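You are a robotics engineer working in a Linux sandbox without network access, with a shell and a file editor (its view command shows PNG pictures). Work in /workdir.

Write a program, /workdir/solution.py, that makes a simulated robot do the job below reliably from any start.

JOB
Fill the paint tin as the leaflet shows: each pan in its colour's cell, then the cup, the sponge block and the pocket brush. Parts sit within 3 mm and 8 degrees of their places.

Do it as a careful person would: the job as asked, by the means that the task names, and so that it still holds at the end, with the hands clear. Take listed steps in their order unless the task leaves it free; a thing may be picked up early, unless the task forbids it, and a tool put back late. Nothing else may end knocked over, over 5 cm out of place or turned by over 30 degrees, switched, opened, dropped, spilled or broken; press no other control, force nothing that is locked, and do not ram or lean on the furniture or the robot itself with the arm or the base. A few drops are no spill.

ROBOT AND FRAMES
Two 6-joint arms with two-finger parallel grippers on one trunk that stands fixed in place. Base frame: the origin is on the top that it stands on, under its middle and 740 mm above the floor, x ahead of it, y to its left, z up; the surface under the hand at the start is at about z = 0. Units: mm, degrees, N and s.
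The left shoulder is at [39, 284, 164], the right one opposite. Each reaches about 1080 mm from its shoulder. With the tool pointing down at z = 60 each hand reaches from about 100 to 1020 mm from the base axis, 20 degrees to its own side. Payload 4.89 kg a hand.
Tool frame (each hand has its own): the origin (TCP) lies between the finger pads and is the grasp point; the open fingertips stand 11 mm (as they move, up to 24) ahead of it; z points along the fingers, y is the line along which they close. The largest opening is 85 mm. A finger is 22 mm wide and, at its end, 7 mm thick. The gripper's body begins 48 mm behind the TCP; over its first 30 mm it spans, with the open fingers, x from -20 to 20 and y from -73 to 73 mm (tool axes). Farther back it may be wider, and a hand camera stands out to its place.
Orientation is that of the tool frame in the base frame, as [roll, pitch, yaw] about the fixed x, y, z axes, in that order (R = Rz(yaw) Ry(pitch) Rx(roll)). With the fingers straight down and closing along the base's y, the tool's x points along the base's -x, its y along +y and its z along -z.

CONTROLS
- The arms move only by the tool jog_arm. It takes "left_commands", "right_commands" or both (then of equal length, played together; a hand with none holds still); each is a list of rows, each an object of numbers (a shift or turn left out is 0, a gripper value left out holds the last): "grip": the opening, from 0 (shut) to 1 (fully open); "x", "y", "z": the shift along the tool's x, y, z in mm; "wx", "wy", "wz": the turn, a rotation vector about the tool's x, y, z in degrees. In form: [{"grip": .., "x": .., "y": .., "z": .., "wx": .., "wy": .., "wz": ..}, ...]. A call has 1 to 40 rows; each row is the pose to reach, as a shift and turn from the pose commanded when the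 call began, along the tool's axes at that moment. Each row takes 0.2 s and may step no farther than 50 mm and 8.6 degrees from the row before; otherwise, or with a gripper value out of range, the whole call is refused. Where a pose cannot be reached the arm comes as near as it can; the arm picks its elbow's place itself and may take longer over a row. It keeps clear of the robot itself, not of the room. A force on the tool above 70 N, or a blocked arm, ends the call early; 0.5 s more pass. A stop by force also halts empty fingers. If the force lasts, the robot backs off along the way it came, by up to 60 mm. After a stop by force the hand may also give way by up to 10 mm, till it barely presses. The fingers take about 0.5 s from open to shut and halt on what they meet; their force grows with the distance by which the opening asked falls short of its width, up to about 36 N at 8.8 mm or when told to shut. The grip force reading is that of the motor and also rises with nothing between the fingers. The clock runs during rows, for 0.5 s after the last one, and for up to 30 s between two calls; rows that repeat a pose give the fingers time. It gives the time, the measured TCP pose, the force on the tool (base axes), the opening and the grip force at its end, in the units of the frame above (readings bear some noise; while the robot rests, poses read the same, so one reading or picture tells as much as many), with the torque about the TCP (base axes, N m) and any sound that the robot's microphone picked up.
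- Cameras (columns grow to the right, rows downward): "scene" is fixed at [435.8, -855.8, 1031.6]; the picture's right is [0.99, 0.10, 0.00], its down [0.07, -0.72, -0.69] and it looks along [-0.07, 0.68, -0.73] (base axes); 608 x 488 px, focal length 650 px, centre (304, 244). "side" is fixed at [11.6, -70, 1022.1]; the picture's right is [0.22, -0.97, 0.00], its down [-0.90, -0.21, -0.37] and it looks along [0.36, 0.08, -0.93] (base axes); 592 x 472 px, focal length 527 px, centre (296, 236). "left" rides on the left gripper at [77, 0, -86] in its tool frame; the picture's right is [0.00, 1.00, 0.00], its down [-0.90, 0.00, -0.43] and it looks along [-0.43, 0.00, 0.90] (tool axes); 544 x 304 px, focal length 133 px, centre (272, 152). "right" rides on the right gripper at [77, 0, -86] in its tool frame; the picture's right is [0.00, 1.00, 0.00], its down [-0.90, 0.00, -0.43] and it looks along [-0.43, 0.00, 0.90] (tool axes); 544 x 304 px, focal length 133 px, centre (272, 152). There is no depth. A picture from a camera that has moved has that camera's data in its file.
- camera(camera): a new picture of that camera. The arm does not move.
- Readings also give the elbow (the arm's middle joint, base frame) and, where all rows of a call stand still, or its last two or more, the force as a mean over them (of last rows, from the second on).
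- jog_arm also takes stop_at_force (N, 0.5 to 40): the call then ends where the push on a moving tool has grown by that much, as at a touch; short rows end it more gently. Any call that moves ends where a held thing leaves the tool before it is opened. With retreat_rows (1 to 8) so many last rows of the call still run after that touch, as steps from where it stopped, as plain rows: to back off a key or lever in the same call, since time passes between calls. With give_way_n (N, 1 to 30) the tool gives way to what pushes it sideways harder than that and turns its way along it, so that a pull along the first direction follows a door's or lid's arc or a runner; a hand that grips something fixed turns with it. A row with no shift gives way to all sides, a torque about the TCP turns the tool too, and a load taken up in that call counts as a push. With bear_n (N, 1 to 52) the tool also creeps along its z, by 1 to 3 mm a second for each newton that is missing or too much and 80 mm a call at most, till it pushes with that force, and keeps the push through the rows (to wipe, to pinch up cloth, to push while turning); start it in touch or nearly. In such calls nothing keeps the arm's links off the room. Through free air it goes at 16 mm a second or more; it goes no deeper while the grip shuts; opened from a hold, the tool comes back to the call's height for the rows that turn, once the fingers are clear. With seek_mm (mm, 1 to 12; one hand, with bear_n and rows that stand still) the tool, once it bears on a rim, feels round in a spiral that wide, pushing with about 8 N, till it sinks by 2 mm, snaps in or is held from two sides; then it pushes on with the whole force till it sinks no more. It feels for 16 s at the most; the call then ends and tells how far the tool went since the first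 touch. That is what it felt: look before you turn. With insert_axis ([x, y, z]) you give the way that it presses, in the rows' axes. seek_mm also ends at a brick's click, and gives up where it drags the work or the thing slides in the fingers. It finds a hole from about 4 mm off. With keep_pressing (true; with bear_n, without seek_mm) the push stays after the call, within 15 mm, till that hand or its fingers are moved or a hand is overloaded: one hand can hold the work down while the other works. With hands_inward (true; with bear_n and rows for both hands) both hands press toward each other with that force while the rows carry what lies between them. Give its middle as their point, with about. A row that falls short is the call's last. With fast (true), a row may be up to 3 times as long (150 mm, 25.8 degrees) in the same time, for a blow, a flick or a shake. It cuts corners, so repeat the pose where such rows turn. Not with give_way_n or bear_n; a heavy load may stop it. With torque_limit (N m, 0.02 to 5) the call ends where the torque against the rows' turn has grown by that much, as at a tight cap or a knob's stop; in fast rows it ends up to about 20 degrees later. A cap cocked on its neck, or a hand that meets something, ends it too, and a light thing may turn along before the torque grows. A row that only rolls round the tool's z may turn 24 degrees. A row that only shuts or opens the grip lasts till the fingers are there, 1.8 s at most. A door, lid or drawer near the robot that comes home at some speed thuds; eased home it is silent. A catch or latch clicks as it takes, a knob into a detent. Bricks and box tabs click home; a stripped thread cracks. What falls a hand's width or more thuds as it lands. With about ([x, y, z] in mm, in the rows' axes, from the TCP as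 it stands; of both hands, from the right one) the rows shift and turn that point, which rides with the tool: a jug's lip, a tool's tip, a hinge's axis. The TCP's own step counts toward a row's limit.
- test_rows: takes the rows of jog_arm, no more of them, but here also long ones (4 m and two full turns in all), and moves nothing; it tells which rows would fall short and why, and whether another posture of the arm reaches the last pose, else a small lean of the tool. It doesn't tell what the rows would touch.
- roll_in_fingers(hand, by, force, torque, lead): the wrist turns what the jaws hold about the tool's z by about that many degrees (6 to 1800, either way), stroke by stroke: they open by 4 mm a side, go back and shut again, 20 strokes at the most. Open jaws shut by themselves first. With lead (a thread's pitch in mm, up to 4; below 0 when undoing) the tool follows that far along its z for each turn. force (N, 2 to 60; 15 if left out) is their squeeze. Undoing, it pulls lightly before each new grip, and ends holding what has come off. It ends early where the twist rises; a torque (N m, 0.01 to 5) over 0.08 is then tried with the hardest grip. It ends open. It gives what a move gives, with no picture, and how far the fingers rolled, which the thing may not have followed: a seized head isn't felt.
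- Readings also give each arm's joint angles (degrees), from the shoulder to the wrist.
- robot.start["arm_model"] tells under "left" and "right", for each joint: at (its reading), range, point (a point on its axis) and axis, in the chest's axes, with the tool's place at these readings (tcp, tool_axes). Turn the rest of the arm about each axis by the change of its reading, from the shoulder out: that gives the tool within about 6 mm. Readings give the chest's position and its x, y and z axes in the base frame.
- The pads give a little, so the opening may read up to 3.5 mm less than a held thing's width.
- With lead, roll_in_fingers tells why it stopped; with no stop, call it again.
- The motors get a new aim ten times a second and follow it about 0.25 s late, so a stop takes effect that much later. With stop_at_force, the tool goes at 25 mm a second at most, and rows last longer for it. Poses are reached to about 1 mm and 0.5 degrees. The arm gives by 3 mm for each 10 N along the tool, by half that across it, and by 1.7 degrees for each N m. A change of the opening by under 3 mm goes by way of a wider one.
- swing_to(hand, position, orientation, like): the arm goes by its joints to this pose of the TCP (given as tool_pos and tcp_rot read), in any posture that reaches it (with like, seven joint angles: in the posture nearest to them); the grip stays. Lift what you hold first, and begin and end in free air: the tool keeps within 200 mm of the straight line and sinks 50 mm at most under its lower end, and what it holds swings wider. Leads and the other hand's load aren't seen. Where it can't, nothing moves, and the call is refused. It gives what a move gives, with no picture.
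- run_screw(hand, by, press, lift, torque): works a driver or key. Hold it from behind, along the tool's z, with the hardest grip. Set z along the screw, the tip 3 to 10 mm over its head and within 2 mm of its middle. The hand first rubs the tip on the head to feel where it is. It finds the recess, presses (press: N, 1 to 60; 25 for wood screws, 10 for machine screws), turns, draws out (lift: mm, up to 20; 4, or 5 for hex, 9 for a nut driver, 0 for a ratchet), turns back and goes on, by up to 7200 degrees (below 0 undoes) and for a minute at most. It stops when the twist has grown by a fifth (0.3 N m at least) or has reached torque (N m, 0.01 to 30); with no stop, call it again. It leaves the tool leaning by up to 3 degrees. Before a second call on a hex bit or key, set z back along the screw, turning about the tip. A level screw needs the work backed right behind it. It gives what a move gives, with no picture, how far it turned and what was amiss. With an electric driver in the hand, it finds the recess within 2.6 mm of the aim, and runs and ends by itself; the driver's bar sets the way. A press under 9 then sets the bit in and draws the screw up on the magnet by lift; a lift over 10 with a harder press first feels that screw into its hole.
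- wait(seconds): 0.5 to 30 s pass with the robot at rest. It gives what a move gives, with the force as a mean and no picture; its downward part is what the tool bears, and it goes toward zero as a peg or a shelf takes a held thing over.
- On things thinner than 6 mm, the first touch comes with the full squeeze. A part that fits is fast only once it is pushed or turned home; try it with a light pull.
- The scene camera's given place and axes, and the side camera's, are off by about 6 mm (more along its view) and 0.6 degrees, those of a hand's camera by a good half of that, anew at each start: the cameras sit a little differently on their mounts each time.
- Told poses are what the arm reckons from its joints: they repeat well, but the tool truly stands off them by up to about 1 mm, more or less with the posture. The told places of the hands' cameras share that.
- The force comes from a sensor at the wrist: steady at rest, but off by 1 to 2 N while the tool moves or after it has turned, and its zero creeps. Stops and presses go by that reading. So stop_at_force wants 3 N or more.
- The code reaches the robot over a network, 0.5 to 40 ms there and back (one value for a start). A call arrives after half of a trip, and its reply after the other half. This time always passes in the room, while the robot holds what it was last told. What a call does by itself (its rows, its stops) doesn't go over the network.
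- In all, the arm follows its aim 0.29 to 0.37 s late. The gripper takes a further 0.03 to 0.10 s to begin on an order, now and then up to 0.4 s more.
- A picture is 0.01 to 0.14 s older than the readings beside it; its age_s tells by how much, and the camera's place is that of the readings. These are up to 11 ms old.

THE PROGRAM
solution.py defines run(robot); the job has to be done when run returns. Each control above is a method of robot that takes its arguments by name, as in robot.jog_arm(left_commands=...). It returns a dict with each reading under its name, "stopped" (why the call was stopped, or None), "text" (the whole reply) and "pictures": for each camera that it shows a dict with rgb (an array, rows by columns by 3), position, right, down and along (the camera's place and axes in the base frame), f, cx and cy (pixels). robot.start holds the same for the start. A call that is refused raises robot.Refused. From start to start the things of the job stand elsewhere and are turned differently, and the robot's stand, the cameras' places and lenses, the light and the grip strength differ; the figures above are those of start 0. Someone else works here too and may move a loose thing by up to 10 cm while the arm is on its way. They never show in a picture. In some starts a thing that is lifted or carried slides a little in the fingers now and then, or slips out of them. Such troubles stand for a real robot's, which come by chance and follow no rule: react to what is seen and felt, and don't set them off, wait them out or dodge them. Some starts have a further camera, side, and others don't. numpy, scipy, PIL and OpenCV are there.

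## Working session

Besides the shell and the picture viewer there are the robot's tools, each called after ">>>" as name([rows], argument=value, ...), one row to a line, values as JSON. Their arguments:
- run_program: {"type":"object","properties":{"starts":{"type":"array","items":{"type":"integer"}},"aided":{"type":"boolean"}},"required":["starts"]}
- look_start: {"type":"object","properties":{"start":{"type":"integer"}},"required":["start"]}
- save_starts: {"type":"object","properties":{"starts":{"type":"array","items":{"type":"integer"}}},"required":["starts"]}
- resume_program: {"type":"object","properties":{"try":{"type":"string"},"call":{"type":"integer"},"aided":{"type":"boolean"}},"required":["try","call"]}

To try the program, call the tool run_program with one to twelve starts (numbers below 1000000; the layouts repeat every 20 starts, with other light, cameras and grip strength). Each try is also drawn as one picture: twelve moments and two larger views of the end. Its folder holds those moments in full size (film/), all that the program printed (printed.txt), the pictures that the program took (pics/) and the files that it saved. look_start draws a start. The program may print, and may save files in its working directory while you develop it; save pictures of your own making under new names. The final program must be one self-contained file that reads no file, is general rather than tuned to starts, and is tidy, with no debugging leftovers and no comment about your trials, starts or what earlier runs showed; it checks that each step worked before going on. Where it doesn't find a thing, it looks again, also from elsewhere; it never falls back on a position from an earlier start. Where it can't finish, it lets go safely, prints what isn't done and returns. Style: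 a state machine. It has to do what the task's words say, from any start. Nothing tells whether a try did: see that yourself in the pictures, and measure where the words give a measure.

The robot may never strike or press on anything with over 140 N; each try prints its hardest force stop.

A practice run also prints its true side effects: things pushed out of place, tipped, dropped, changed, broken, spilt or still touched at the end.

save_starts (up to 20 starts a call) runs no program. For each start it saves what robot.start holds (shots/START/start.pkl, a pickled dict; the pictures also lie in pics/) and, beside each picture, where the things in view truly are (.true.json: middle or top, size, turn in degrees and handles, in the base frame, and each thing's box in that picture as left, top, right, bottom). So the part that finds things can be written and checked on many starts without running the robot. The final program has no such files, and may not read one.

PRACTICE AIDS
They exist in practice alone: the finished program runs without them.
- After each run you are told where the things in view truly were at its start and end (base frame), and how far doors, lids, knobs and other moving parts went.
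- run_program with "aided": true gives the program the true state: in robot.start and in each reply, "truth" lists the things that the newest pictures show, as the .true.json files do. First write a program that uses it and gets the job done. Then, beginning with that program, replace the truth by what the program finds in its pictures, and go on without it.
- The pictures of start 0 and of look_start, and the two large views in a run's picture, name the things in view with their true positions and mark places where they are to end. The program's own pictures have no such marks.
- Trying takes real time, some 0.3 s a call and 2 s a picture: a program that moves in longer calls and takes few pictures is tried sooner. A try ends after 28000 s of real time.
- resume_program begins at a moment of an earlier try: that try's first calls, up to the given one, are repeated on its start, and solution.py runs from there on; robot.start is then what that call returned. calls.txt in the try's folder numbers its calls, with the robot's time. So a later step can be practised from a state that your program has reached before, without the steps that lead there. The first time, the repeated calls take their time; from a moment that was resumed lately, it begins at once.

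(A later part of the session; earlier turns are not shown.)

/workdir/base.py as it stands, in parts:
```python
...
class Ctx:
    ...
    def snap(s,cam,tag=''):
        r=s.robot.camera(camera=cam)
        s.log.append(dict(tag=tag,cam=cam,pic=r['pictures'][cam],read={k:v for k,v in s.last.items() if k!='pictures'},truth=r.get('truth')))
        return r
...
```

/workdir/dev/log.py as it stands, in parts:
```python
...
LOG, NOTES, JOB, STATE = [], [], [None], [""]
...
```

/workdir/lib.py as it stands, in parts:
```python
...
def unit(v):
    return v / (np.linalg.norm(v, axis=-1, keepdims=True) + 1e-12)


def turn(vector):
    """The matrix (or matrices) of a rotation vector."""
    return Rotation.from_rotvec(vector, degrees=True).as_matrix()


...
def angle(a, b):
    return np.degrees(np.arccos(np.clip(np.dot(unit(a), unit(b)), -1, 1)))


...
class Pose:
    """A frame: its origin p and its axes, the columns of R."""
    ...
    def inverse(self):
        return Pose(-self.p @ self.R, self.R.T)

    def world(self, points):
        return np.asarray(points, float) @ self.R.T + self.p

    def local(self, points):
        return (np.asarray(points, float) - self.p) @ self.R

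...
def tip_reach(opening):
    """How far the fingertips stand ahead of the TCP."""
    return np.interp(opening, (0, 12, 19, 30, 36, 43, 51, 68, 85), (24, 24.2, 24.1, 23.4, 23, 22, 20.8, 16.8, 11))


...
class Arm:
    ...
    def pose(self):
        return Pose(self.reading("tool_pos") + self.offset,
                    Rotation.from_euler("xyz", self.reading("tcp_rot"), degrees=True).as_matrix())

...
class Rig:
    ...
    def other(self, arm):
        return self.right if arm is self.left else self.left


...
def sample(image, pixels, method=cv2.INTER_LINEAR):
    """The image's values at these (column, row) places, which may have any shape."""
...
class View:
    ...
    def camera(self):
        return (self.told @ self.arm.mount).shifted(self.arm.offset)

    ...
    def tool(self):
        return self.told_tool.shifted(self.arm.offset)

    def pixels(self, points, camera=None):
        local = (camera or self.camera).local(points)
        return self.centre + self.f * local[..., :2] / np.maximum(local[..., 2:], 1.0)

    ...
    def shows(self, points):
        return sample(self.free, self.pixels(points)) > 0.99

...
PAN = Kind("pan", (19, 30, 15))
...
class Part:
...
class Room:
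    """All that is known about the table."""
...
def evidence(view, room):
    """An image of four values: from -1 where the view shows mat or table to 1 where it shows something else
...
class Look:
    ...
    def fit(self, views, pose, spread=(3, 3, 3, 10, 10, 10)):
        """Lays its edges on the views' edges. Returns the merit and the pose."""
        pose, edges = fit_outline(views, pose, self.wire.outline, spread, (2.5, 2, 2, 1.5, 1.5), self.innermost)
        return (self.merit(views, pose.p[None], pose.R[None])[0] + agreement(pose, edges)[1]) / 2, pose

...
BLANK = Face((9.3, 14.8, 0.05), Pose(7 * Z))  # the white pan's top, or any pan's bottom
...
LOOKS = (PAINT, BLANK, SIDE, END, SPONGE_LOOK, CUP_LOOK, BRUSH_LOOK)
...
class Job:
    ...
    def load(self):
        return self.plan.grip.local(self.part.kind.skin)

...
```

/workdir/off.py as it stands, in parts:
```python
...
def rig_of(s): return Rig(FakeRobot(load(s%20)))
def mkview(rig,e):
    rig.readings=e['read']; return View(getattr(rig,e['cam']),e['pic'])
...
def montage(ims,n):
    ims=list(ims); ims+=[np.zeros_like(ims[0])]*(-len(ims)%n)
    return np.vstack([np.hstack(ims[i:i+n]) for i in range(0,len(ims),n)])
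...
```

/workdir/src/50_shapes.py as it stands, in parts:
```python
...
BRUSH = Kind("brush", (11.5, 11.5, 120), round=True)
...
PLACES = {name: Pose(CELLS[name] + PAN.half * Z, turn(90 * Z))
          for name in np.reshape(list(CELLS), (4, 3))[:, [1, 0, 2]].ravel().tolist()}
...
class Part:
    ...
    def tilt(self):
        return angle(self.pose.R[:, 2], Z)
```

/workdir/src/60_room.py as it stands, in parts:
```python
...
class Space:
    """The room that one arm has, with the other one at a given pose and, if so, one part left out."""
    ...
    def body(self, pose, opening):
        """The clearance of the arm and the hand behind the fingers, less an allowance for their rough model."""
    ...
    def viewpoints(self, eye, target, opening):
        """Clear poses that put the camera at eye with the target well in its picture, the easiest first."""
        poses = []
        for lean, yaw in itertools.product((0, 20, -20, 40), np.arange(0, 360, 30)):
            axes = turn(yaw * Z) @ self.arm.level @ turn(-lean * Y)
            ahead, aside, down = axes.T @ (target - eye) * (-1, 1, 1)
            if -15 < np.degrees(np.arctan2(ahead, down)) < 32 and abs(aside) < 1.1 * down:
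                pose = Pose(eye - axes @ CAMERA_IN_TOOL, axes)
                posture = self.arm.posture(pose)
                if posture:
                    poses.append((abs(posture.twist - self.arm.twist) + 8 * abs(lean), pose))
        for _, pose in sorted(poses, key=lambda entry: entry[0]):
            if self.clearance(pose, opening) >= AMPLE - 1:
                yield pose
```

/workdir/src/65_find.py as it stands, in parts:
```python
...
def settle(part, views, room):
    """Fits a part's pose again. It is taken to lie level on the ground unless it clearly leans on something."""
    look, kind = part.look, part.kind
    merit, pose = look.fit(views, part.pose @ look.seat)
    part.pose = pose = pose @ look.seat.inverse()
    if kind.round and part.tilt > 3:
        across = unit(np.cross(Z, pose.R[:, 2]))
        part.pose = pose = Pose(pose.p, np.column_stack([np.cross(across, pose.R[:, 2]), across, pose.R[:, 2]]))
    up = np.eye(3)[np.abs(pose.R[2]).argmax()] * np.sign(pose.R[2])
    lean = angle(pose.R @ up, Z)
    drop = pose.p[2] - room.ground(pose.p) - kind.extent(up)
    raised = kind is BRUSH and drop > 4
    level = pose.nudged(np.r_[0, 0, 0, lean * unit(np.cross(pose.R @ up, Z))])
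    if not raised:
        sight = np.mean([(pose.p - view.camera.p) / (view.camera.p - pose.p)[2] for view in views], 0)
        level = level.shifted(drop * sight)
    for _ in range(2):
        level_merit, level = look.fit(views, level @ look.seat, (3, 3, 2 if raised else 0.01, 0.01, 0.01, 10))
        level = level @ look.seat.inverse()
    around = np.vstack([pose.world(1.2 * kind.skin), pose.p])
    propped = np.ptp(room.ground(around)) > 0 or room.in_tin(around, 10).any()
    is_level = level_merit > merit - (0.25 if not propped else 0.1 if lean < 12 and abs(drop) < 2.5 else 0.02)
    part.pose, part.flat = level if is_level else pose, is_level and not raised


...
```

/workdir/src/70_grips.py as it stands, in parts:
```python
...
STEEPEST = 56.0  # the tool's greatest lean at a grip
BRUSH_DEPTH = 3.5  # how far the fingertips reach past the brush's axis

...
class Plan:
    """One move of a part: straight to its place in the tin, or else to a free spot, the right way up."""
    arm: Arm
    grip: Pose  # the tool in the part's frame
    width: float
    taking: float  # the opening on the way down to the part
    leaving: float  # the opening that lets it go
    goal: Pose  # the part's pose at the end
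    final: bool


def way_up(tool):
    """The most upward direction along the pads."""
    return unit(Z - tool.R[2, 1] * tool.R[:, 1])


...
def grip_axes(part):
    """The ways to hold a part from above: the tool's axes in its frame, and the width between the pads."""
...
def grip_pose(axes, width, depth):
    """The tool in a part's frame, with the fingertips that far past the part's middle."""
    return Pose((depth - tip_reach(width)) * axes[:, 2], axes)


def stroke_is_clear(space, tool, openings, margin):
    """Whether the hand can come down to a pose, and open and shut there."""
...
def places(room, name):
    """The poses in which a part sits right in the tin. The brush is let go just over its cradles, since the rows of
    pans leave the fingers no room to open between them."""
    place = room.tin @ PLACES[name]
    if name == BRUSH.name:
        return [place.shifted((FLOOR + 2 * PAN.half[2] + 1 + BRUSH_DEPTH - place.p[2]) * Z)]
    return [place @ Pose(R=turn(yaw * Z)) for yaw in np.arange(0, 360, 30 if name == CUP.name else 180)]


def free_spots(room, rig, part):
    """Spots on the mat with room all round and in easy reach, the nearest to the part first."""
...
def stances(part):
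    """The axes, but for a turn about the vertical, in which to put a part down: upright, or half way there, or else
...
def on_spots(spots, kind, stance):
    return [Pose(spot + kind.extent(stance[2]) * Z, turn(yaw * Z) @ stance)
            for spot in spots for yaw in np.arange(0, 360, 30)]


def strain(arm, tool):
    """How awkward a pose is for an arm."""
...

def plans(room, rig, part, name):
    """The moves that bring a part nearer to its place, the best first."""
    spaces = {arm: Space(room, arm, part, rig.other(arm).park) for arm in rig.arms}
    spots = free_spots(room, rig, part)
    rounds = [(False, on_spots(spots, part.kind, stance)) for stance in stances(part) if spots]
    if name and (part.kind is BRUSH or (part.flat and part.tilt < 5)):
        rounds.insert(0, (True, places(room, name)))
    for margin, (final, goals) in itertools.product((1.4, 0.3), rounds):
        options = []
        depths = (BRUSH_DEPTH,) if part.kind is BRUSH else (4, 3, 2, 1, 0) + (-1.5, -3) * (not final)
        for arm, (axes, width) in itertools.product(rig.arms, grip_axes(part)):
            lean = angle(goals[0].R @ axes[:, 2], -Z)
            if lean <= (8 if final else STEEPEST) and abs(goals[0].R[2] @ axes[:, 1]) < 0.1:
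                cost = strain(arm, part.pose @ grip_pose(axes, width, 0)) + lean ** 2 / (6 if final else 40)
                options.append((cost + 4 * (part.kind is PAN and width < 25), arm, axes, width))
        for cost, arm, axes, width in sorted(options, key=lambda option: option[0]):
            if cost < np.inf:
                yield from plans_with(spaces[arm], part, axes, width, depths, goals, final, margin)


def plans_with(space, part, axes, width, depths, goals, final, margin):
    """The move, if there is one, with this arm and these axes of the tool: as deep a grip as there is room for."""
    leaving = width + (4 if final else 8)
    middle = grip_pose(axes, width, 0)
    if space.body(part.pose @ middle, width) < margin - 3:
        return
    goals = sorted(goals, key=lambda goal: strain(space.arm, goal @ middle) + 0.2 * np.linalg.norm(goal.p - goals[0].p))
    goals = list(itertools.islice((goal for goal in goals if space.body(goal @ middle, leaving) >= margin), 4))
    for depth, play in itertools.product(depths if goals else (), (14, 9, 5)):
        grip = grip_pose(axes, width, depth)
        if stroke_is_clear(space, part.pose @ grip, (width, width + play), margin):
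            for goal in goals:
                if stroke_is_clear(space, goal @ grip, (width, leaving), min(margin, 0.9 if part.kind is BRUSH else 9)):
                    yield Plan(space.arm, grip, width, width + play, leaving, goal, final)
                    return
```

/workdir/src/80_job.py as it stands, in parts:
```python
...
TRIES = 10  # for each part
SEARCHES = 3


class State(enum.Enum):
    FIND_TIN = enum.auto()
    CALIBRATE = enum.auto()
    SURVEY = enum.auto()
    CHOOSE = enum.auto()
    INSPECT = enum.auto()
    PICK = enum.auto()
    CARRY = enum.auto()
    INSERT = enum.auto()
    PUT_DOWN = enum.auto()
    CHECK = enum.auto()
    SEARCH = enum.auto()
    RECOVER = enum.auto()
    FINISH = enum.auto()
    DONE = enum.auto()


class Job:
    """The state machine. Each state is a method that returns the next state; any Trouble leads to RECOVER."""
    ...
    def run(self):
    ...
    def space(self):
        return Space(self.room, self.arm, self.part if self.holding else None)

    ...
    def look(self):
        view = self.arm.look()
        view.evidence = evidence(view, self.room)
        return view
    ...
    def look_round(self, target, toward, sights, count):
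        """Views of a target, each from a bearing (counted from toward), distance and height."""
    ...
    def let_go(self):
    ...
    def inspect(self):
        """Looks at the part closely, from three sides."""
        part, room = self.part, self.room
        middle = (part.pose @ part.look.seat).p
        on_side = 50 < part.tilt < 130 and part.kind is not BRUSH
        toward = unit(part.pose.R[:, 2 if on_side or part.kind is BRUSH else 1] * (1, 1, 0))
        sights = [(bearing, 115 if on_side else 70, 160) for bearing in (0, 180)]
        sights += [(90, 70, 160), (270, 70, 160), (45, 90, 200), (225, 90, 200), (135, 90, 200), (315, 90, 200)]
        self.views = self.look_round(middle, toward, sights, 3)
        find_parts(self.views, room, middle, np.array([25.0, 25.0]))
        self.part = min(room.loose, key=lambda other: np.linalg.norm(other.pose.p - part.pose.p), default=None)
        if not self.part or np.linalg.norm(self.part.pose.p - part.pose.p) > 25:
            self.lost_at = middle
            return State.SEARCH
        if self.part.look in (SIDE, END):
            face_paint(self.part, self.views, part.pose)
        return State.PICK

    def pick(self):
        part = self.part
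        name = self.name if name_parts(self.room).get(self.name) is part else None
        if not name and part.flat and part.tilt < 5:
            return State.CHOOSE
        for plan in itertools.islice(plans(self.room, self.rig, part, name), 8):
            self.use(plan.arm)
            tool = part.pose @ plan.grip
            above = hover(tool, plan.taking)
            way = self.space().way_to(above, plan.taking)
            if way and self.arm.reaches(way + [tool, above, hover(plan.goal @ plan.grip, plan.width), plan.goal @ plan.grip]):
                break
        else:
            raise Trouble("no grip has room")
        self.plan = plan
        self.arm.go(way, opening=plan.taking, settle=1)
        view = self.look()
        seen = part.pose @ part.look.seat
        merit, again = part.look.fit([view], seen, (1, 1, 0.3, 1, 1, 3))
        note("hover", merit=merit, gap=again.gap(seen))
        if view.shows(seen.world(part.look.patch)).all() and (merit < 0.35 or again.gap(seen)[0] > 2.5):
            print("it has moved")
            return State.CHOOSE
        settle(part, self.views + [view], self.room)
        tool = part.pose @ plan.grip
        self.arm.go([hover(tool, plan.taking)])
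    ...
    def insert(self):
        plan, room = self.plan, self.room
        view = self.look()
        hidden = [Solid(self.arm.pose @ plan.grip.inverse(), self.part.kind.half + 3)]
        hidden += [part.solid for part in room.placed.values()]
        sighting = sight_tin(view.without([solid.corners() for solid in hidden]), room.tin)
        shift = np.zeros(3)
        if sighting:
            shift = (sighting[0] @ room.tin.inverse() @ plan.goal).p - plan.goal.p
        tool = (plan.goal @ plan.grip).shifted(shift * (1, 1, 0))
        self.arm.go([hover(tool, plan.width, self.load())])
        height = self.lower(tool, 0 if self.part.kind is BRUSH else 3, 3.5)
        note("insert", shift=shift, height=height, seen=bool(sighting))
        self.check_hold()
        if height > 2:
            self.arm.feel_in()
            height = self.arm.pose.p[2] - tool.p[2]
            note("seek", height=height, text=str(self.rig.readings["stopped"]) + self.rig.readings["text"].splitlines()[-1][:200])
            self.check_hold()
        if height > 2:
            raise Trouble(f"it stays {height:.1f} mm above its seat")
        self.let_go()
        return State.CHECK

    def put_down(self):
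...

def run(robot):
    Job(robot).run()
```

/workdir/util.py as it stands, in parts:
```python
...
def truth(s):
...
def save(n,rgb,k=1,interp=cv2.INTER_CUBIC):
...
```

```bash
cd /workdir && cat >> off.py <<'E'
def jobdata(path,final_cal=True):
    """views of a job run, with .snap"""
    if not path.startswith('/'): path=sorted(glob.glob('/workdir/runs/'+path))[0]
    s=int(path.split('start')[1]); D=pickle.load(open(path+'/log.pkl','rb')); rig=rig_of(s); room=Room()
    room.tin=Pose(*D['tin']); room.leaflet=Pose(*D['leaflet'])
    for e in D['log']:
        a=getattr(rig,e['cam']); a.mount=Pose(*e['mount']); a.offset=e['offset']; a.balance=e['balance']
    views=[]
    for i,e in enumerate(D['log']):
        v=mkview(rig,e); v.tag=e['tag']; v.truth={t['name']:t for t in e['truth'] or []}; v.index=i; v.read=e['read']; v.snap=e['snap']; views.append(v)
    room.notes=D['notes']
    return rig,room,views
def snap_part(v):
    k,p,R=v.snap['part']; return Part(LOOKS[k],Pose(p,R),np.zeros(3),1.0)
def true_of(v,p): return min(v.truth.values(),key=lambda t:np.linalg.norm(p-t['centre']))
def crop(v,p,r,k):
    x,y=np.round(v.pixels(p)).astype(int); im=cv2.copyMakeBorder(v.rgb.clip(0,255).astype(np.uint8),*[r]*4,cv2.BORDER_CONSTANT); x=np.clip(x,0,543); y=np.clip(y,0,303)
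    return cv2.resize(im[y:y+2*r,x:x+2*r],None,fx=k,fy=k,interpolation=cv2.INTER_CUBIC)
def label(im,t):
    im=im.copy(); cv2.putText(im,t,(2,12),0,0.42,(255,0,255),1,cv2.LINE_AA); return im
E
cat > t15.py <<'E'
from off import *
ims=[]
for r in ('012_start0','012_start5','012_start12','012_start8'):
    rig,room,views=jobdata(r); near=[v for v in views if v.tag=='near' and snap_part(v).look is BLANK]
    print(r,[(v.index,round(v.camera.p[2])) for v in near])
    for v in (near[:6] if r!='012_start8' else near[:18]):
        p=snap_part(v); t=true_of(v,p.pose.p); ims.append(label(crop(v,p.pose.p+7*Z,48,2.7),f"{r[9:]} {v.index} {t['name'][:5]} {t['tilt']}"))
save('a',montage(ims,6))
E
python3 t15.py
```

```text
012_start0 [(34, 89), (35, 89), (36, 88), (37, 89), (38, 121), (39, 121), (45, 88), (46, 88), (47, 88), (48, 87), (49, 122), (50, 121)]
012_start5 [(45, 86), (46, 86), (47, 86), (48, 86), (49, 116), (50, 115)]
012_start12 [(39, 84), (40, 84), (41, 83), (42, 114), (43, 114), (44, 83)]
012_start8 [(34, 84), (35, 84), (36, 84), (37, 84), (38, 116), (39, 115), (43, 84), (44, 84), (45, 115), (46, 115), (47, 115), (48, 115), (54, 83), (55, 85), (56, 84), (57, 84), (58, 116), (59, 115), (88, 84), (89, 84), (90, 84), (91, 84), (92, 116), (93, 116), (97, 84), (98, 84), (99, 84), (100, 84), (101, 116), (102, 115), (106, 83), (107, 83), (108, 84), (109, 84), (110, 116), (111, 115), (115, 84), (116, 84), (117, 84), (118, 84), (119, 116), (120, 116), (124, 84), (125, 83), (126, 84), (127, 84), (128, 116), (129, 115), (133, 84), (134, 84), (135, 84), (136, 84), (137, 116), (138, 115), (142, 84), (143, 84), (144, 84), (145, 85), (146, 116), (147, 116), (151, 84), (152, 83), (153, 84), (154, 85), (155, 115), (156, 115)]
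```

View /workdir/v/a.png

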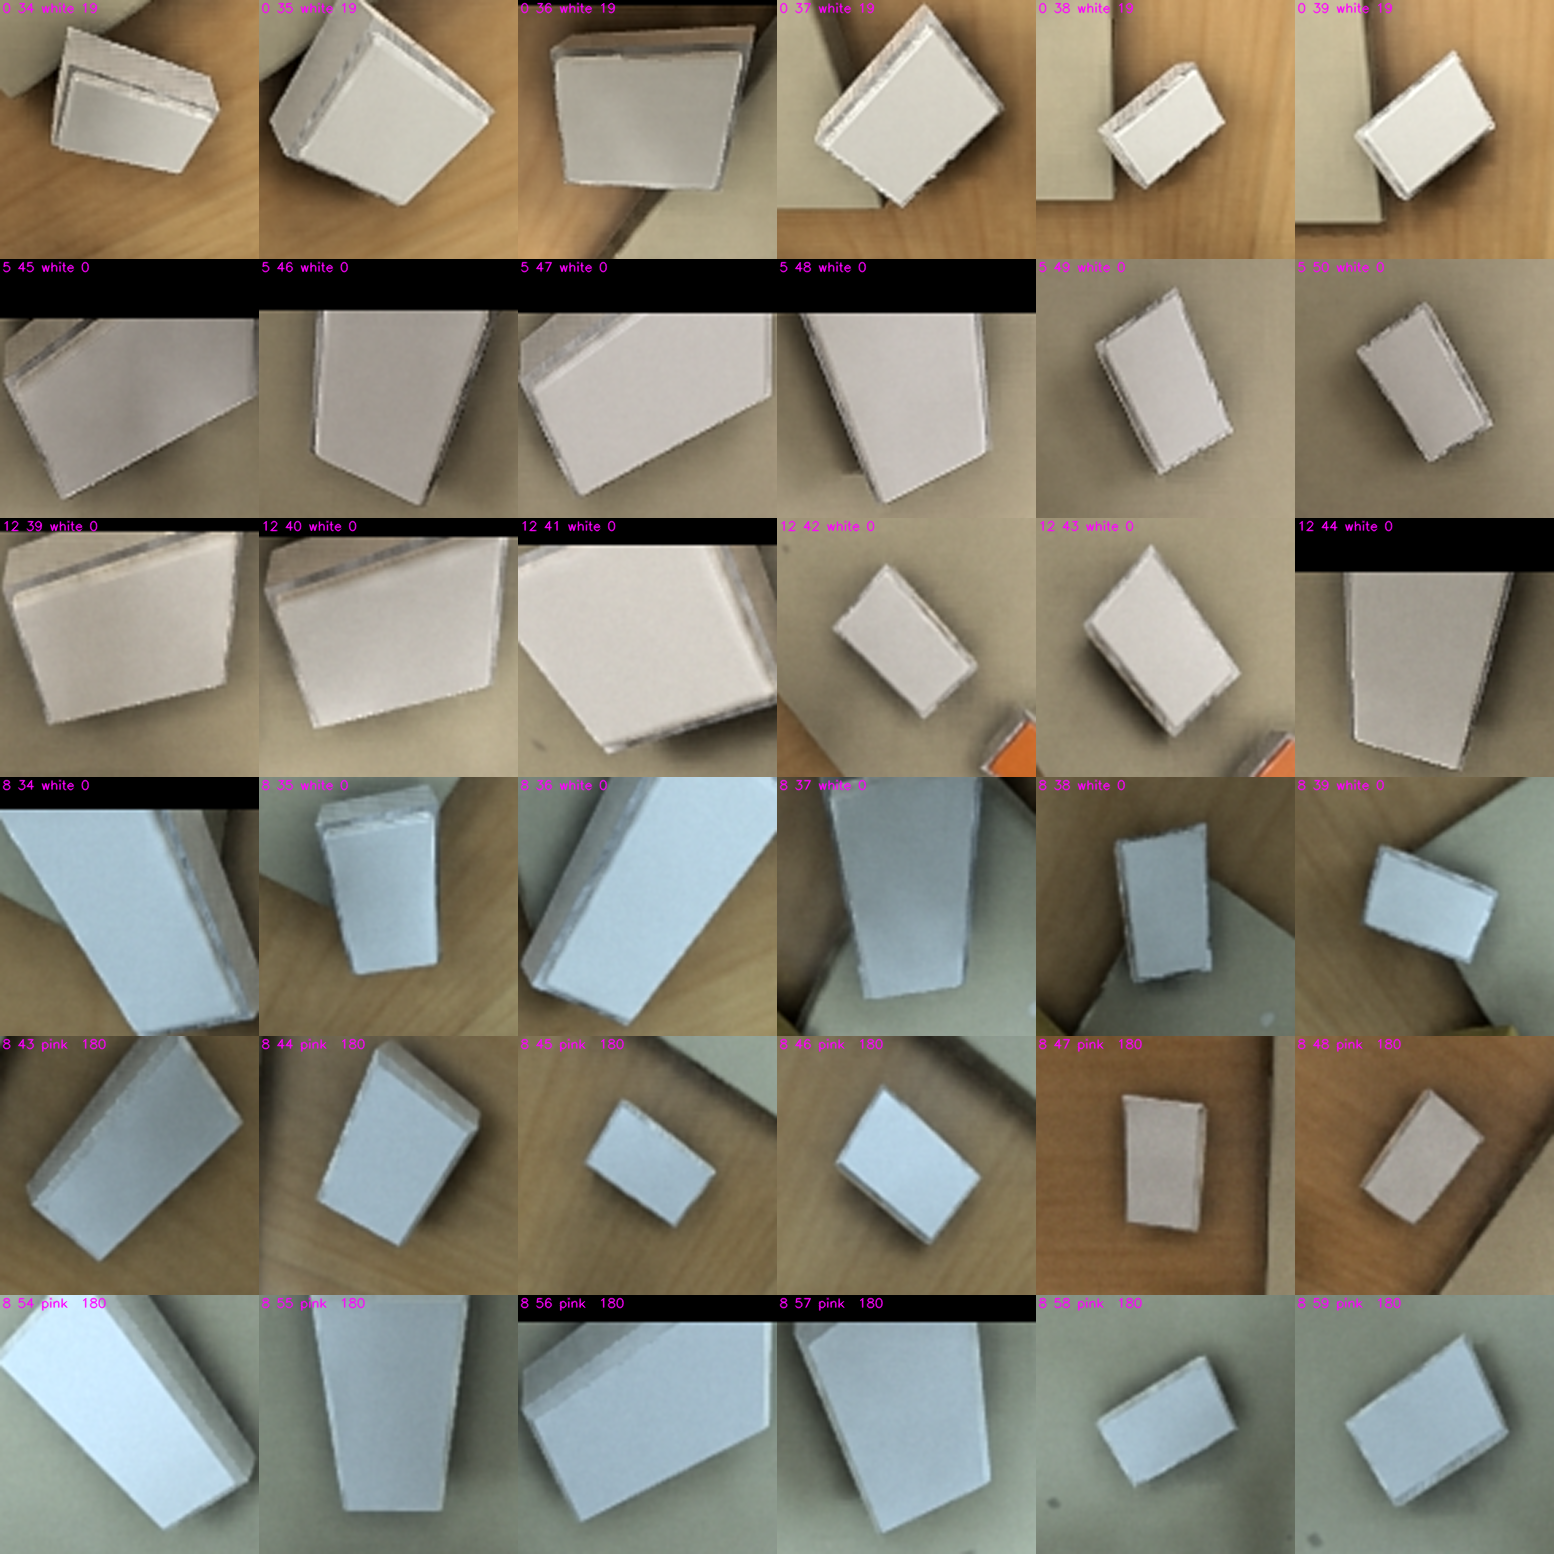

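```bash
cd /workdir && cat > t15.py <<'E'
from off import *
import pickle
strips=[]
for r in ('012_start0','012_start5','012_start12','012_start8'):
    rig,room,views=jobdata(r); near=[v for v in views if v.tag=='near' and snap_part(v).look is BLANK]
    for v in near[:30]:
        p=snap_part(v); t=true_of(v,p.pose.p); eye=p.pose.local(v.camera.p)
        for ax,half,ln in ((0,9.5,11),(1,15,6)):
            sg=np.sign(eye[ax]); slant=np.degrees(np.arctan2(abs(eye[ax])-half,eye[2]-7))
            if slant<8: continue
            u=np.arange(-5,6,0.1); w=np.arange(-ln,ln+.1,0.5)
            P=np.zeros((len(w),len(u),3)); P[...,ax]=sg*(half+u); P[...,1-ax]=w[:,None]; P[...,2]=7.5
            W=p.pose.world(P)
            if not v.shows(W).all(): continue
            S=sample(v.rgb,v.pixels(W),cv2.INTER_CUBIC)/v.arm.balance
            strips.append((r[9:],v.index,t['tilt']>90,slant,np.linalg.norm(eye),S))
ims=[]
for r,i,down,sl,d,S in sorted(strips,key=lambda s:(s[2],s[3])):
    S=S/S[:,:20].mean()*170; im=cv2.resize(S.clip(0,255).astype(np.uint8),(165,60)); pl=np.full((80,165,3),255,np.uint8); pr=S.mean((0,2))
    cv2.polylines(pl,[np.c_[np.arange(len(pr))*1.5,75-(pr-110)*0.8].astype(np.int32)],False,(0,0,0))
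    ims.append(label(np.vstack([pl,im]),f"{r} {i} {'DN' if down else 'up'} {sl:.0f} {d:.0f}"))
save('a',montage(ims,9))
E
python3 t15.py
```

```text
(no output)
```

View /workdir/v/a.png

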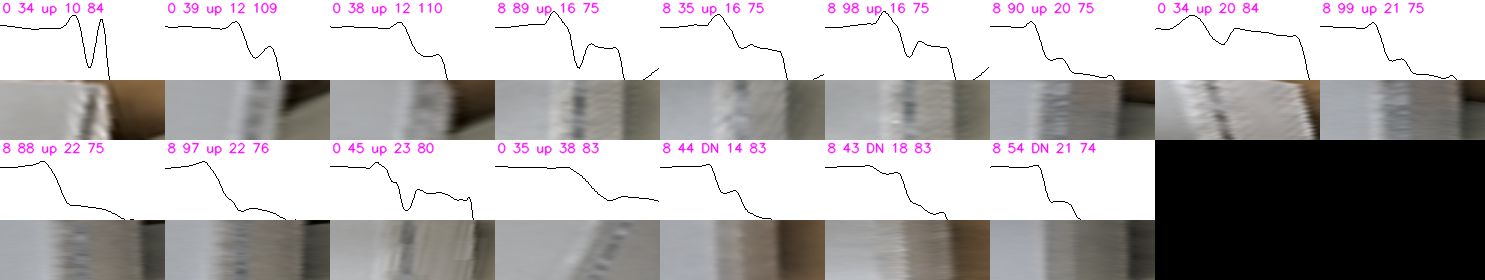

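```bash
cd /workdir && cat > t15.py <<'E'
from off import *
def top_size(v,pose,drop):
    out=[]
    for ax,half,ln in ((0,9.5,10),(1,15,5)):
        ends=[]
        for sg in (1,-1):
            u=np.arange(-5,3,0.1); w=np.arange(-ln,ln+.1,1)
            P=np.zeros((len(w),len(u),3)); P[...,ax]=sg*(half+u); P[...,1-ax]=w[:,None]; P[...,2]=7.5
            W=pose.world(P)
            if not v.shows(W).all(): ends.append(np.nan); continue
            pr=np.log(sample(v.rgb,v.pixels(W),cv2.INTER_CUBIC).mean(0)+1); d=(pr[:15].mean(0)-pr).max(1)
            k=np.flatnonzero(d>drop); ends.append(u[k[0]] if len(k) else np.nan)
        out.append(sum(ends))
    return out
for r in ('011_start6','012_start0','012_start5','012_start12','012_start8'):
    rig,room,views=jobdata(r); last=None; groups=[]
    for i,v in enumerate(views):
        if v.tag in('near','pick') and snap_part(v).look is BLANK:
            p=snap_part(v); 
            if last is None or views[i-1].tag=='inspect': groups.append((p,true_of(v,p.pose.p),[u for u in views[i-3:i] if u.tag=='inspect']))
            last=p; groups[-1][2].append(v)
    for p,t,vs in groups[:5]:
        for v in vs: v.evidence=evidence(v,room)
        print(r,t['name'][:5],t['tilt'],' '.join(f"{v.camera.p[2]:.0f}:"+'/'.join(f'{x:.1f}' for x in top_size(v,BLANK.fit([v],p.pose@BLANK.seat,(3,3,.01,.01,.01,3))[1]@BLANK.seat.inverse(),0.08)) for v in vs).replace('nan','-'))
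E
python3 t15.py
```

```text
011_start6 white 0 166:-0.3/-2.1 167:-1.9/-2.7 166:-2.6/-0.7 160:-0.8/-1.5
012_start0 white 19 165:-0.7/-1.1 165:-2.0/-2.9 165:-1.0/-1.5 89:-3.5/-1.6 89:-2.5/-0.9 88:-0.5/-1.7 89:-2.8/-3.0 121:-3.0/-1.9 121:-2.0/-1.8 167:-0.2/-0.4
012_start0 white 0 166:-2.5/-1.8 165:-1.9/-2.8 165:-2.8/-2.2 88:-2.1/-2.0 88:-/- 88:-/-2.4 87:-/- 122:-2.2/-2.4 121:-2.5/-2.0 159:-3.5/-2.1
012_start5 white 0 159:-/- 159:-2.0/-3.0 159:-1.9/-2.9 86:-/- 86:-/- 86:-/- 86:-/- 116:-2.4/-1.9 115:-2.1/-2.3 152:-1.7/-1.1
012_start12 white 0 158:-2.4/-2.6 158:-2.5/-2.8 158:-3.3/-2.8 84:-/-2.0 84:-/-1.8 83:-/- 114:-2.2/-2.3 114:-2.4/-2.3 83:-/- 153:-0.9/-
012_start8 white 0 159:-2.1/-2.6 160:-2.2/-3.3 160:-2.9/-1.6 84:-/- 84:-2.1/-1.7 84:-/- 84:-2.1/- 116:-2.2/-2.6 115:-2.5/-2.2
012_start8 pink  180 158:-1.5/-2.8 159:-2.5/-2.6 159:-2.9/-2.3 84:-0.8/-1.1 84:-1.7/-2.4 115:-1.1/-2.3 115:-2.1/-2.1 115:-2.2/-1.4 115:-2.4/-1.6 154:-3.2/-2.3
012_start8 pink  180 160:-1.7/-2.8 159:-1.2/-2.2 159:-2.6/-2.2 83:-2.4/-1.7 85:-0.7/- 84:-/- 84:-/- 116:-2.0/-1.7 115:-2.0/-1.6 154:-1.2/-2.3
012_start8 white 0 159:-1.9/-2.4 159:-2.5/-3.1 159:-2.7/-2.4 84:-2.5/- 84:-2.0/-1.8 84:-2.3/-2.2 84:-/- 116:-2.3/-2.2 116:-2.3/-2.3
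012_start8 white 0 159:-2.3/-2.4 160:-2.4/-3.4 160:-2.9/-2.1 84:-2.5/- 84:-1.7/-1.8 84:-2.4/-2.3 84:-/- 116:-2.2/-2.3 115:-2.0/-2.4
```

```bash
cd /workdir && cat > t15.py <<'E'
from off import *
ims=[]
for r,ids in (('012_start0',(35,45,49,66)),('012_start12',(39,42)),('012_start8',(35,88,92,43,44,54,56,58,46))):
    rig,room,views=jobdata(r)
    for i in ids:
        v=views[i]; p=snap_part(v); t=true_of(v,p.pose.p); eye=p.pose.local(v.camera.p); e=np.clip(eye,-PAN.half,PAN.half)*(0.7,0.7,1)
        im=crop(v,p.pose.world(e),26,6).astype(float); im=((im/v.arm.balance-40)*190/ (np.percentile(im,85)-40)).clip(0,255).astype(np.uint8)
        ims.append(label(im,f"{r[9:]} {v.index} {t['name'][:5]} {t['tilt']}"))
save('a',montage(ims,5))
E
python3 t15.py
```

```text
(no output)
```

View /workdir/v/a.png

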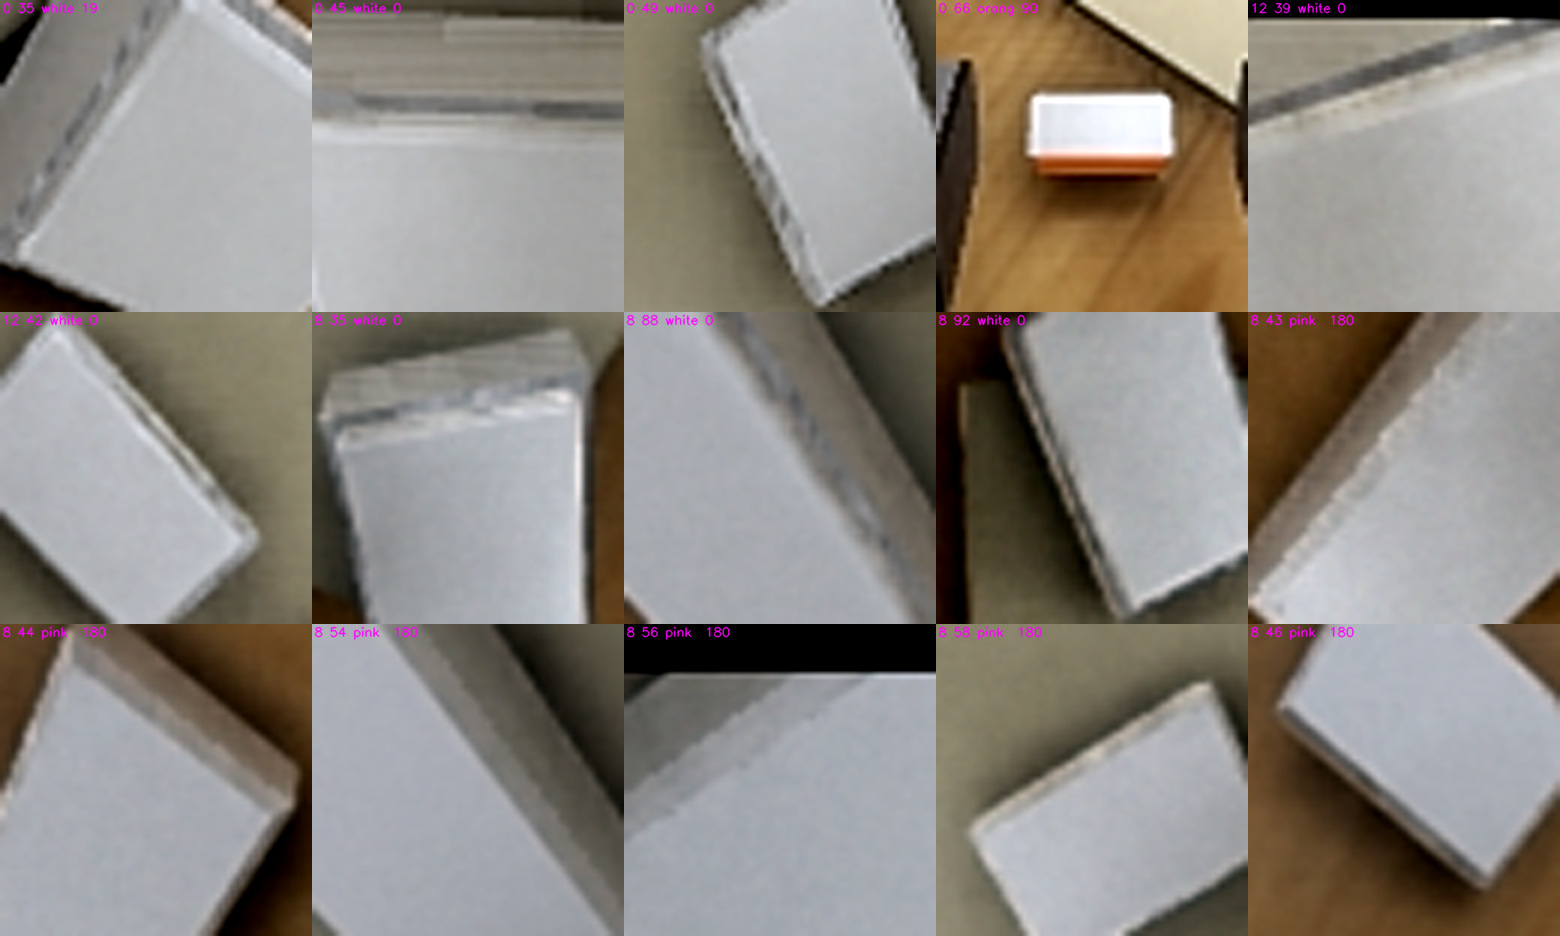

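```bash
cd /workdir && python3 - <<'E'
p='src/60_room.py'; s=open(p).read()
s=s.replace("""            if -15 < np.degrees(np.arctan2(ahead, down)) < 32 and abs(aside) < 1.1 * down:""",
"""            if -22 < np.degrees(np.arctan2(ahead - 20, down)) and ahead < 0.62 * down and abs(aside) < 1.1 * down:""")
open(p,'w').write(s)

p='src/70_grips.py'; s=open(p).read()
a=s.index('def plans(')
s=s[:a]+'''def plans(room, rig, part, name):
    """The moves that bring a part nearer to its place, the best first."""
    spaces = {arm: Space(room, arm, part, rig.other(arm).park) for arm in rig.arms}
    spots = free_spots(room, rig, part)
    rounds = [(False, on_spots(spots, part.kind, stance), margin)
              for margin in MARGINS for stance in stances(part) if spots]
    if name and (part.kind is BRUSH or part.upright):
        rounds = [(True, places(room, name), margin) for margin in MARGINS] + rounds
    for final, goals, margin in rounds:
        options = []
        for arm, (axes, width) in itertools.product(rig.arms, grip_axes(part)):
            lean = angle(goals[0].R @ axes[:, 2], -Z)
            if lean <= (8 if final else STEEPEST) and abs(goals[0].R[2] @ axes[:, 1]) < 0.1:
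                cost = strain(arm, part.pose @ grip_pose(axes, width, 0)) + lean ** 2 / (6 if final else 40)
                options.append((cost + 4 * (part.kind is PAN and width < 25), arm, axes, width))
        found = []
        for cost, arm, axes, width in sorted(options, key=lambda option: option[0]) + [(np.inf, None, None, None)]:
            found.sort(key=lambda entry: entry[0])
            while found and found[0][0] <= cost:
                yield found.pop(0)[1]
            plan = cost < np.inf and plan_with(spaces[arm], part, axes, width, goals, final, margin)
            if plan:
                found.append((cost + 4 * max(2 - plan.depth, 0) + (width + PLAYS[0] - plan.taking), plan))


def plan_with(space, part, axes, width, goals, final, margin):
    """The move, if there is one, with this arm and these axes of the tool: as deep a grip as there is room for."""
    leaving = width + (4 if final else 8)
    middle = grip_pose(axes, width, 0)
    if space.body(part.pose @ middle, width) < margin - 3:
        return None
    goals = sorted(goals, key=lambda goal: strain(space.arm, goal @ middle) + 0.2 * np.linalg.norm(goal.p - goals[0].p))
    goals = list(itertools.islice((goal for goal in goals if space.body(goal @ middle, leaving) >= margin), 4))
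    depths = (BRUSH_DEPTH,) if part.kind is BRUSH else (4, 3, 2, 1, 0) + (-1.5, -3) * (not final)
    for depth, play in itertools.product(depths if goals else (), PLAYS):
        grip = grip_pose(axes, width, depth)
        if stroke_is_clear(space, part.pose @ grip, (width, width + play), margin):
            for goal in goals:
                if stroke_is_clear(space, goal @ grip, (width, leaving), margin):
                    return Plan(space.arm, grip, width, width + play, leaving, goal, final)
    return None


'''
s=s.replace("BRUSH_DEPTH = 3.5  # how far the fingertips reach past the brush's axis","""BRUSH_DEPTH = 4.0  # how far the fingertips reach past the brush's axis
MARGINS = (1.4, 0.3)  # the fingers' clearance: the usual one, and the least
PLAYS = (14, 9, 5)  # how much wider than a part they open to take it""")
s=s.replace("""    final: bool

""","""    final: bool

    @property
    def depth(self):
        return self.grip.p @ self.grip.R[:, 2] + tip_reach(self.width)

""",1)
s=s.replace("FLOOR + 2 * PAN.half[2] + 1 + BRUSH_DEPTH","FLOOR + 2 * PAN.half[2] + 1.2 + BRUSH_DEPTH")
open(p,'w').write(s)

p='src/50_shapes.py'; s=open(p).read()
s=s.replace("""        return angle(self.pose.R[:, 2], Z)
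""","""        return angle(self.pose.R[:, 2], Z)

    @property
    def upright(self):
        return self.flat and self.tilt < 5

    @property
    def seen(self):
        \"\"\"The pose of its look. A pan's bottom has the look of the white pan's top.\"\"\"
        return self.pose @ self.seat

    @property
    def seat(self):
        return Pose(R=turn(180 * Y)) @ self.look.seat if self.look is BLANK and self.tilt > 90 else self.look.seat
""")
open(p,'w').write(s)

p='src/65_find.py'; s=open(p).read()
s=s.replace("""    look, kind = part.look, part.kind
    merit, pose = look.fit(views, part.pose @ look.seat)
    part.pose = pose = pose @ look.seat.inverse()""","""    look, kind, seat = part.look, part.kind, part.seat
    merit, pose = look.fit(views, part.seen)
    part.pose = pose = pose @ seat.inverse()""")
s=s.replace("look.fit(views, level @ look.seat,","look.fit(views, level @ seat,").replace("level = level @ look.seat.inverse()","level = level @ seat.inverse()")
open(p,'w').write(s)

p='src/80_job.py'; s=open(p).read()
s=s.replace("middle = (part.pose @ part.look.seat).p","middle = part.seen.p").replace("seen = part.pose @ part.look.seat","seen = part.seen")
s=s.replace("part.flat and part.tilt < 5","part.upright")
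s=s.replace("""            face_paint(self.part, self.views, part.pose)
        return State.PICK
""","""            face_paint(self.part, self.views, part.pose)
        return State.PEER if self.part.look is BLANK else State.PICK

    def peer(self):
        \"\"\"Tells the white pan's top from any pan's bottom, by the rim round the paint, seen from very near.\"\"\"
        part = self.part
        top = part.seen.p
        sights = [(bearing, distance, top[2] + height) for distance, height in ((48, 48), (55, 62), (62, 90))
                  for bearing in (0, 180, 90, 270)]
        views = self.look_round(top, unit(part.pose.R[:, 0] * (1, 1, 0)), sights, PEERS)
        if not has_rim(part, views):
            part.pose = part.seen @ Pose(R=turn(180 * Y)) @ Pose(7 * Z).inverse() @ Pose(14 * Z)
        return State.PICK
""")
s=s.replace("    PICK = enum.auto()","    PEER = enum.auto()\n    PICK = enum.auto()").replace("SEARCHES = 3","SEARCHES = 3\nPEERS = 4")
s=s.replace("part.pose = part.seen @ Pose(R=turn(180 * Y)) @ Pose(7 * Z).inverse() @ Pose(14 * Z)","part.pose = part.pose @ Pose(R=turn(180 * Y))")
s=s.replace("""        self.let_go()
        return State.CHOOSE
""","""        self.let_go()
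        return State.INSPECT
""")
s=s.replace("""        middle = part.seen.p
        on_side""","""        middle = part.pose.world(part.look.seat.p * (part.kind is BRUSH))
        on_side""")
s=s.replace('''text=str(self.rig.readings["stopped"]) + self.rig.readings["text"].splitlines()[-1][:200])''','''moved=self.arm.pose.p - tool.p, text=str(self.rig.readings["stopped"])[28:60])''')
s=s.replace("def run(robot):","def has_rim(part, views):\n    return True\n\n\ndef run(robot):")
open(p,'w').write(s)
E
cat > dev/flip.py <<'E'
PEERS = 12
def has_rim(part, views):
    JOB[0].peers = getattr(JOB[0], "peers", 0) + 1
    if JOB[0].peers >= 2: raise StopIteration
    return False
def face_paint(part, views, believed):
    if part.pose.R[:, 2] @ believed.R[:, 2] < 0:
        part.pose = part.pose @ Pose(R=turn(180 * part.look.seat.R[:, 2]))
for _n in list(PLACES):
    if _n != "white": del PLACES[_n]
_run = Job.run
def _stop(self):
    try: _run(self)
    except StopIteration: pass
Job.run = _stop
E
python3 build.py dev/log.py dev/flip.py && python3 t14.py | awk 'NR<=16 || /NO PLAN/' | cut -c1-110; python3 - <<'E'
import sys; sys.path.insert(0,'/workdir')
from off import *
for r in ('011_start6','012_start0','012_start5','012_start12','012_start8'):
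    rig,room,views=jobdata(r); last={}
    for v in views:
        for n,t in v.truth.items():
            c=np.array(t['centre'])
            if n in last and np.linalg.norm(c-last[n][0])>3 and n.split()[0] not in (v.snap['name'] or '').replace('cup','small').replace('brush','pocket'):
                print(r,n,last[n],c,v.index,v.tag,v.snap['name'],v.tool.p.round())
            last[n]=(c,v.index)
E
```

```text
0 None [426. 432.   9.] 90 left False 30.0 44.0 1.0 lean 7 8 [445. 261.  19.] 0.2
0 None [ 427. -331.    9.] 90 right False 30.0 44.0 -3.0 lean 45 45 [ 386. -264.   16.] 0.2
0 yellow [482. 401.  16.] 0 left True 19.0 33.0 1.0 lean 0 0 [320. 113.  20.] 0.2
0 white [ 509. -285.   13.] 22 right False 19.0 33.0 3.0 lean 13 15 [ 386. -264.   17.] 0.1
0 pink [ 412. -167.   17.] 0 right True 19.0 33.0 1.0 lean 0 0 [320.  41.  20.] 0.2
0 red [528. 324.   7.] 0 left True 30.0 44.0 1.0 lean 0 0 [320.  65.  20.] 0.1
0 purple [392. 309.  16.] 0 left True 30.0 44.0 1.0 lean 0 0 [320.  17.  20.] 0.2
0 teal [246. 287.  16.] 0 left True 19.0 33.0 1.0 lean 7 8 [262. 113.  20.] 0.5
0 blue [ 481. -176.   17.] 0 right True 30.0 44.0 1.0 lean 0 0 [262. 137.  20.] 0.1
0 green [ 350. -126.   16.] 0 right True 30.0 44.0 1.0 lean 0 0 [262.  89.  20.] 0.2
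0 grey [ 208. -203.   14.] 31 right False 19.0 33.0 -0.0 lean 2 30 [ 266. -144.   17.] 0.1
0 black [209. 187.  14.] 28 left False 30.0 39.0 3.0 lean 22 15 [340. 216.  17.] 0.1
0 cup [ 307. -301.   20.] 0 right True 34.0 48.0 3.0 lean 0 0 [322. -27.  24.] 0.1
0 sponge block [ 455. -234.   18.] 0 right True 26.0 40.0 2.0 lean 0 0 [260. -27.  22.] 0.1
0 brush [390. 360.  23.] 90 left True 11.5 25.5 4.0 lean 0 0 [291.  77.  33.] 0.1
7 None [ 461. -110.    9.] 90 right False 30.0 44.0 -3.0 lean 15 15 [ 366. -264.   19.] 0.4
012_start0 brown paint pan (array([426., 433.,  10.]), 59) [446. 260.  54.] 60 put_down orange [430. 252.  72.]
012_start0 brown paint pan (array([446., 260.,  54.]), 60) [445. 260.  17.] 61 inspect orange [ 559. -388.   74.]
012_start8 pink paint pan (array([ 292., -338.,    8.]), 49) [ 372. -264.   54.] 50 put_down white [ 371. -264.   78.]
012_start8 pink paint pan (array([ 372., -264.,   54.]), 50) [ 373. -265.   17.] 51 inspect white [ 448. -334.   75.]
012_start8 pink paint pan (array([ 373., -265.,   17.]), 60) [320. 136.  53.] 61 insert white [319. 136.  75.]
012_start8 pink paint pan (array([320., 136.,  53.]), 61) [320. 136.  21.] 62 check white [320. 137.  69.]
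012_start8 white paint pan (array([ 492., -296.,   17.]), 79) [ 475. -303.   17.] 80 pick pink [ 398. -348.   69.]
012_start8 blue paint pan (array([ 402., -330.,   10.]), 80) [ 402. -264.   54.] 81 put_down pink [ 392. -248.   72.]
012_start8 blue paint pan (array([ 402., -264.,   54.]), 81) [ 402. -264.   17.] 82 inspect pink [ 335. -369.   74.]
```

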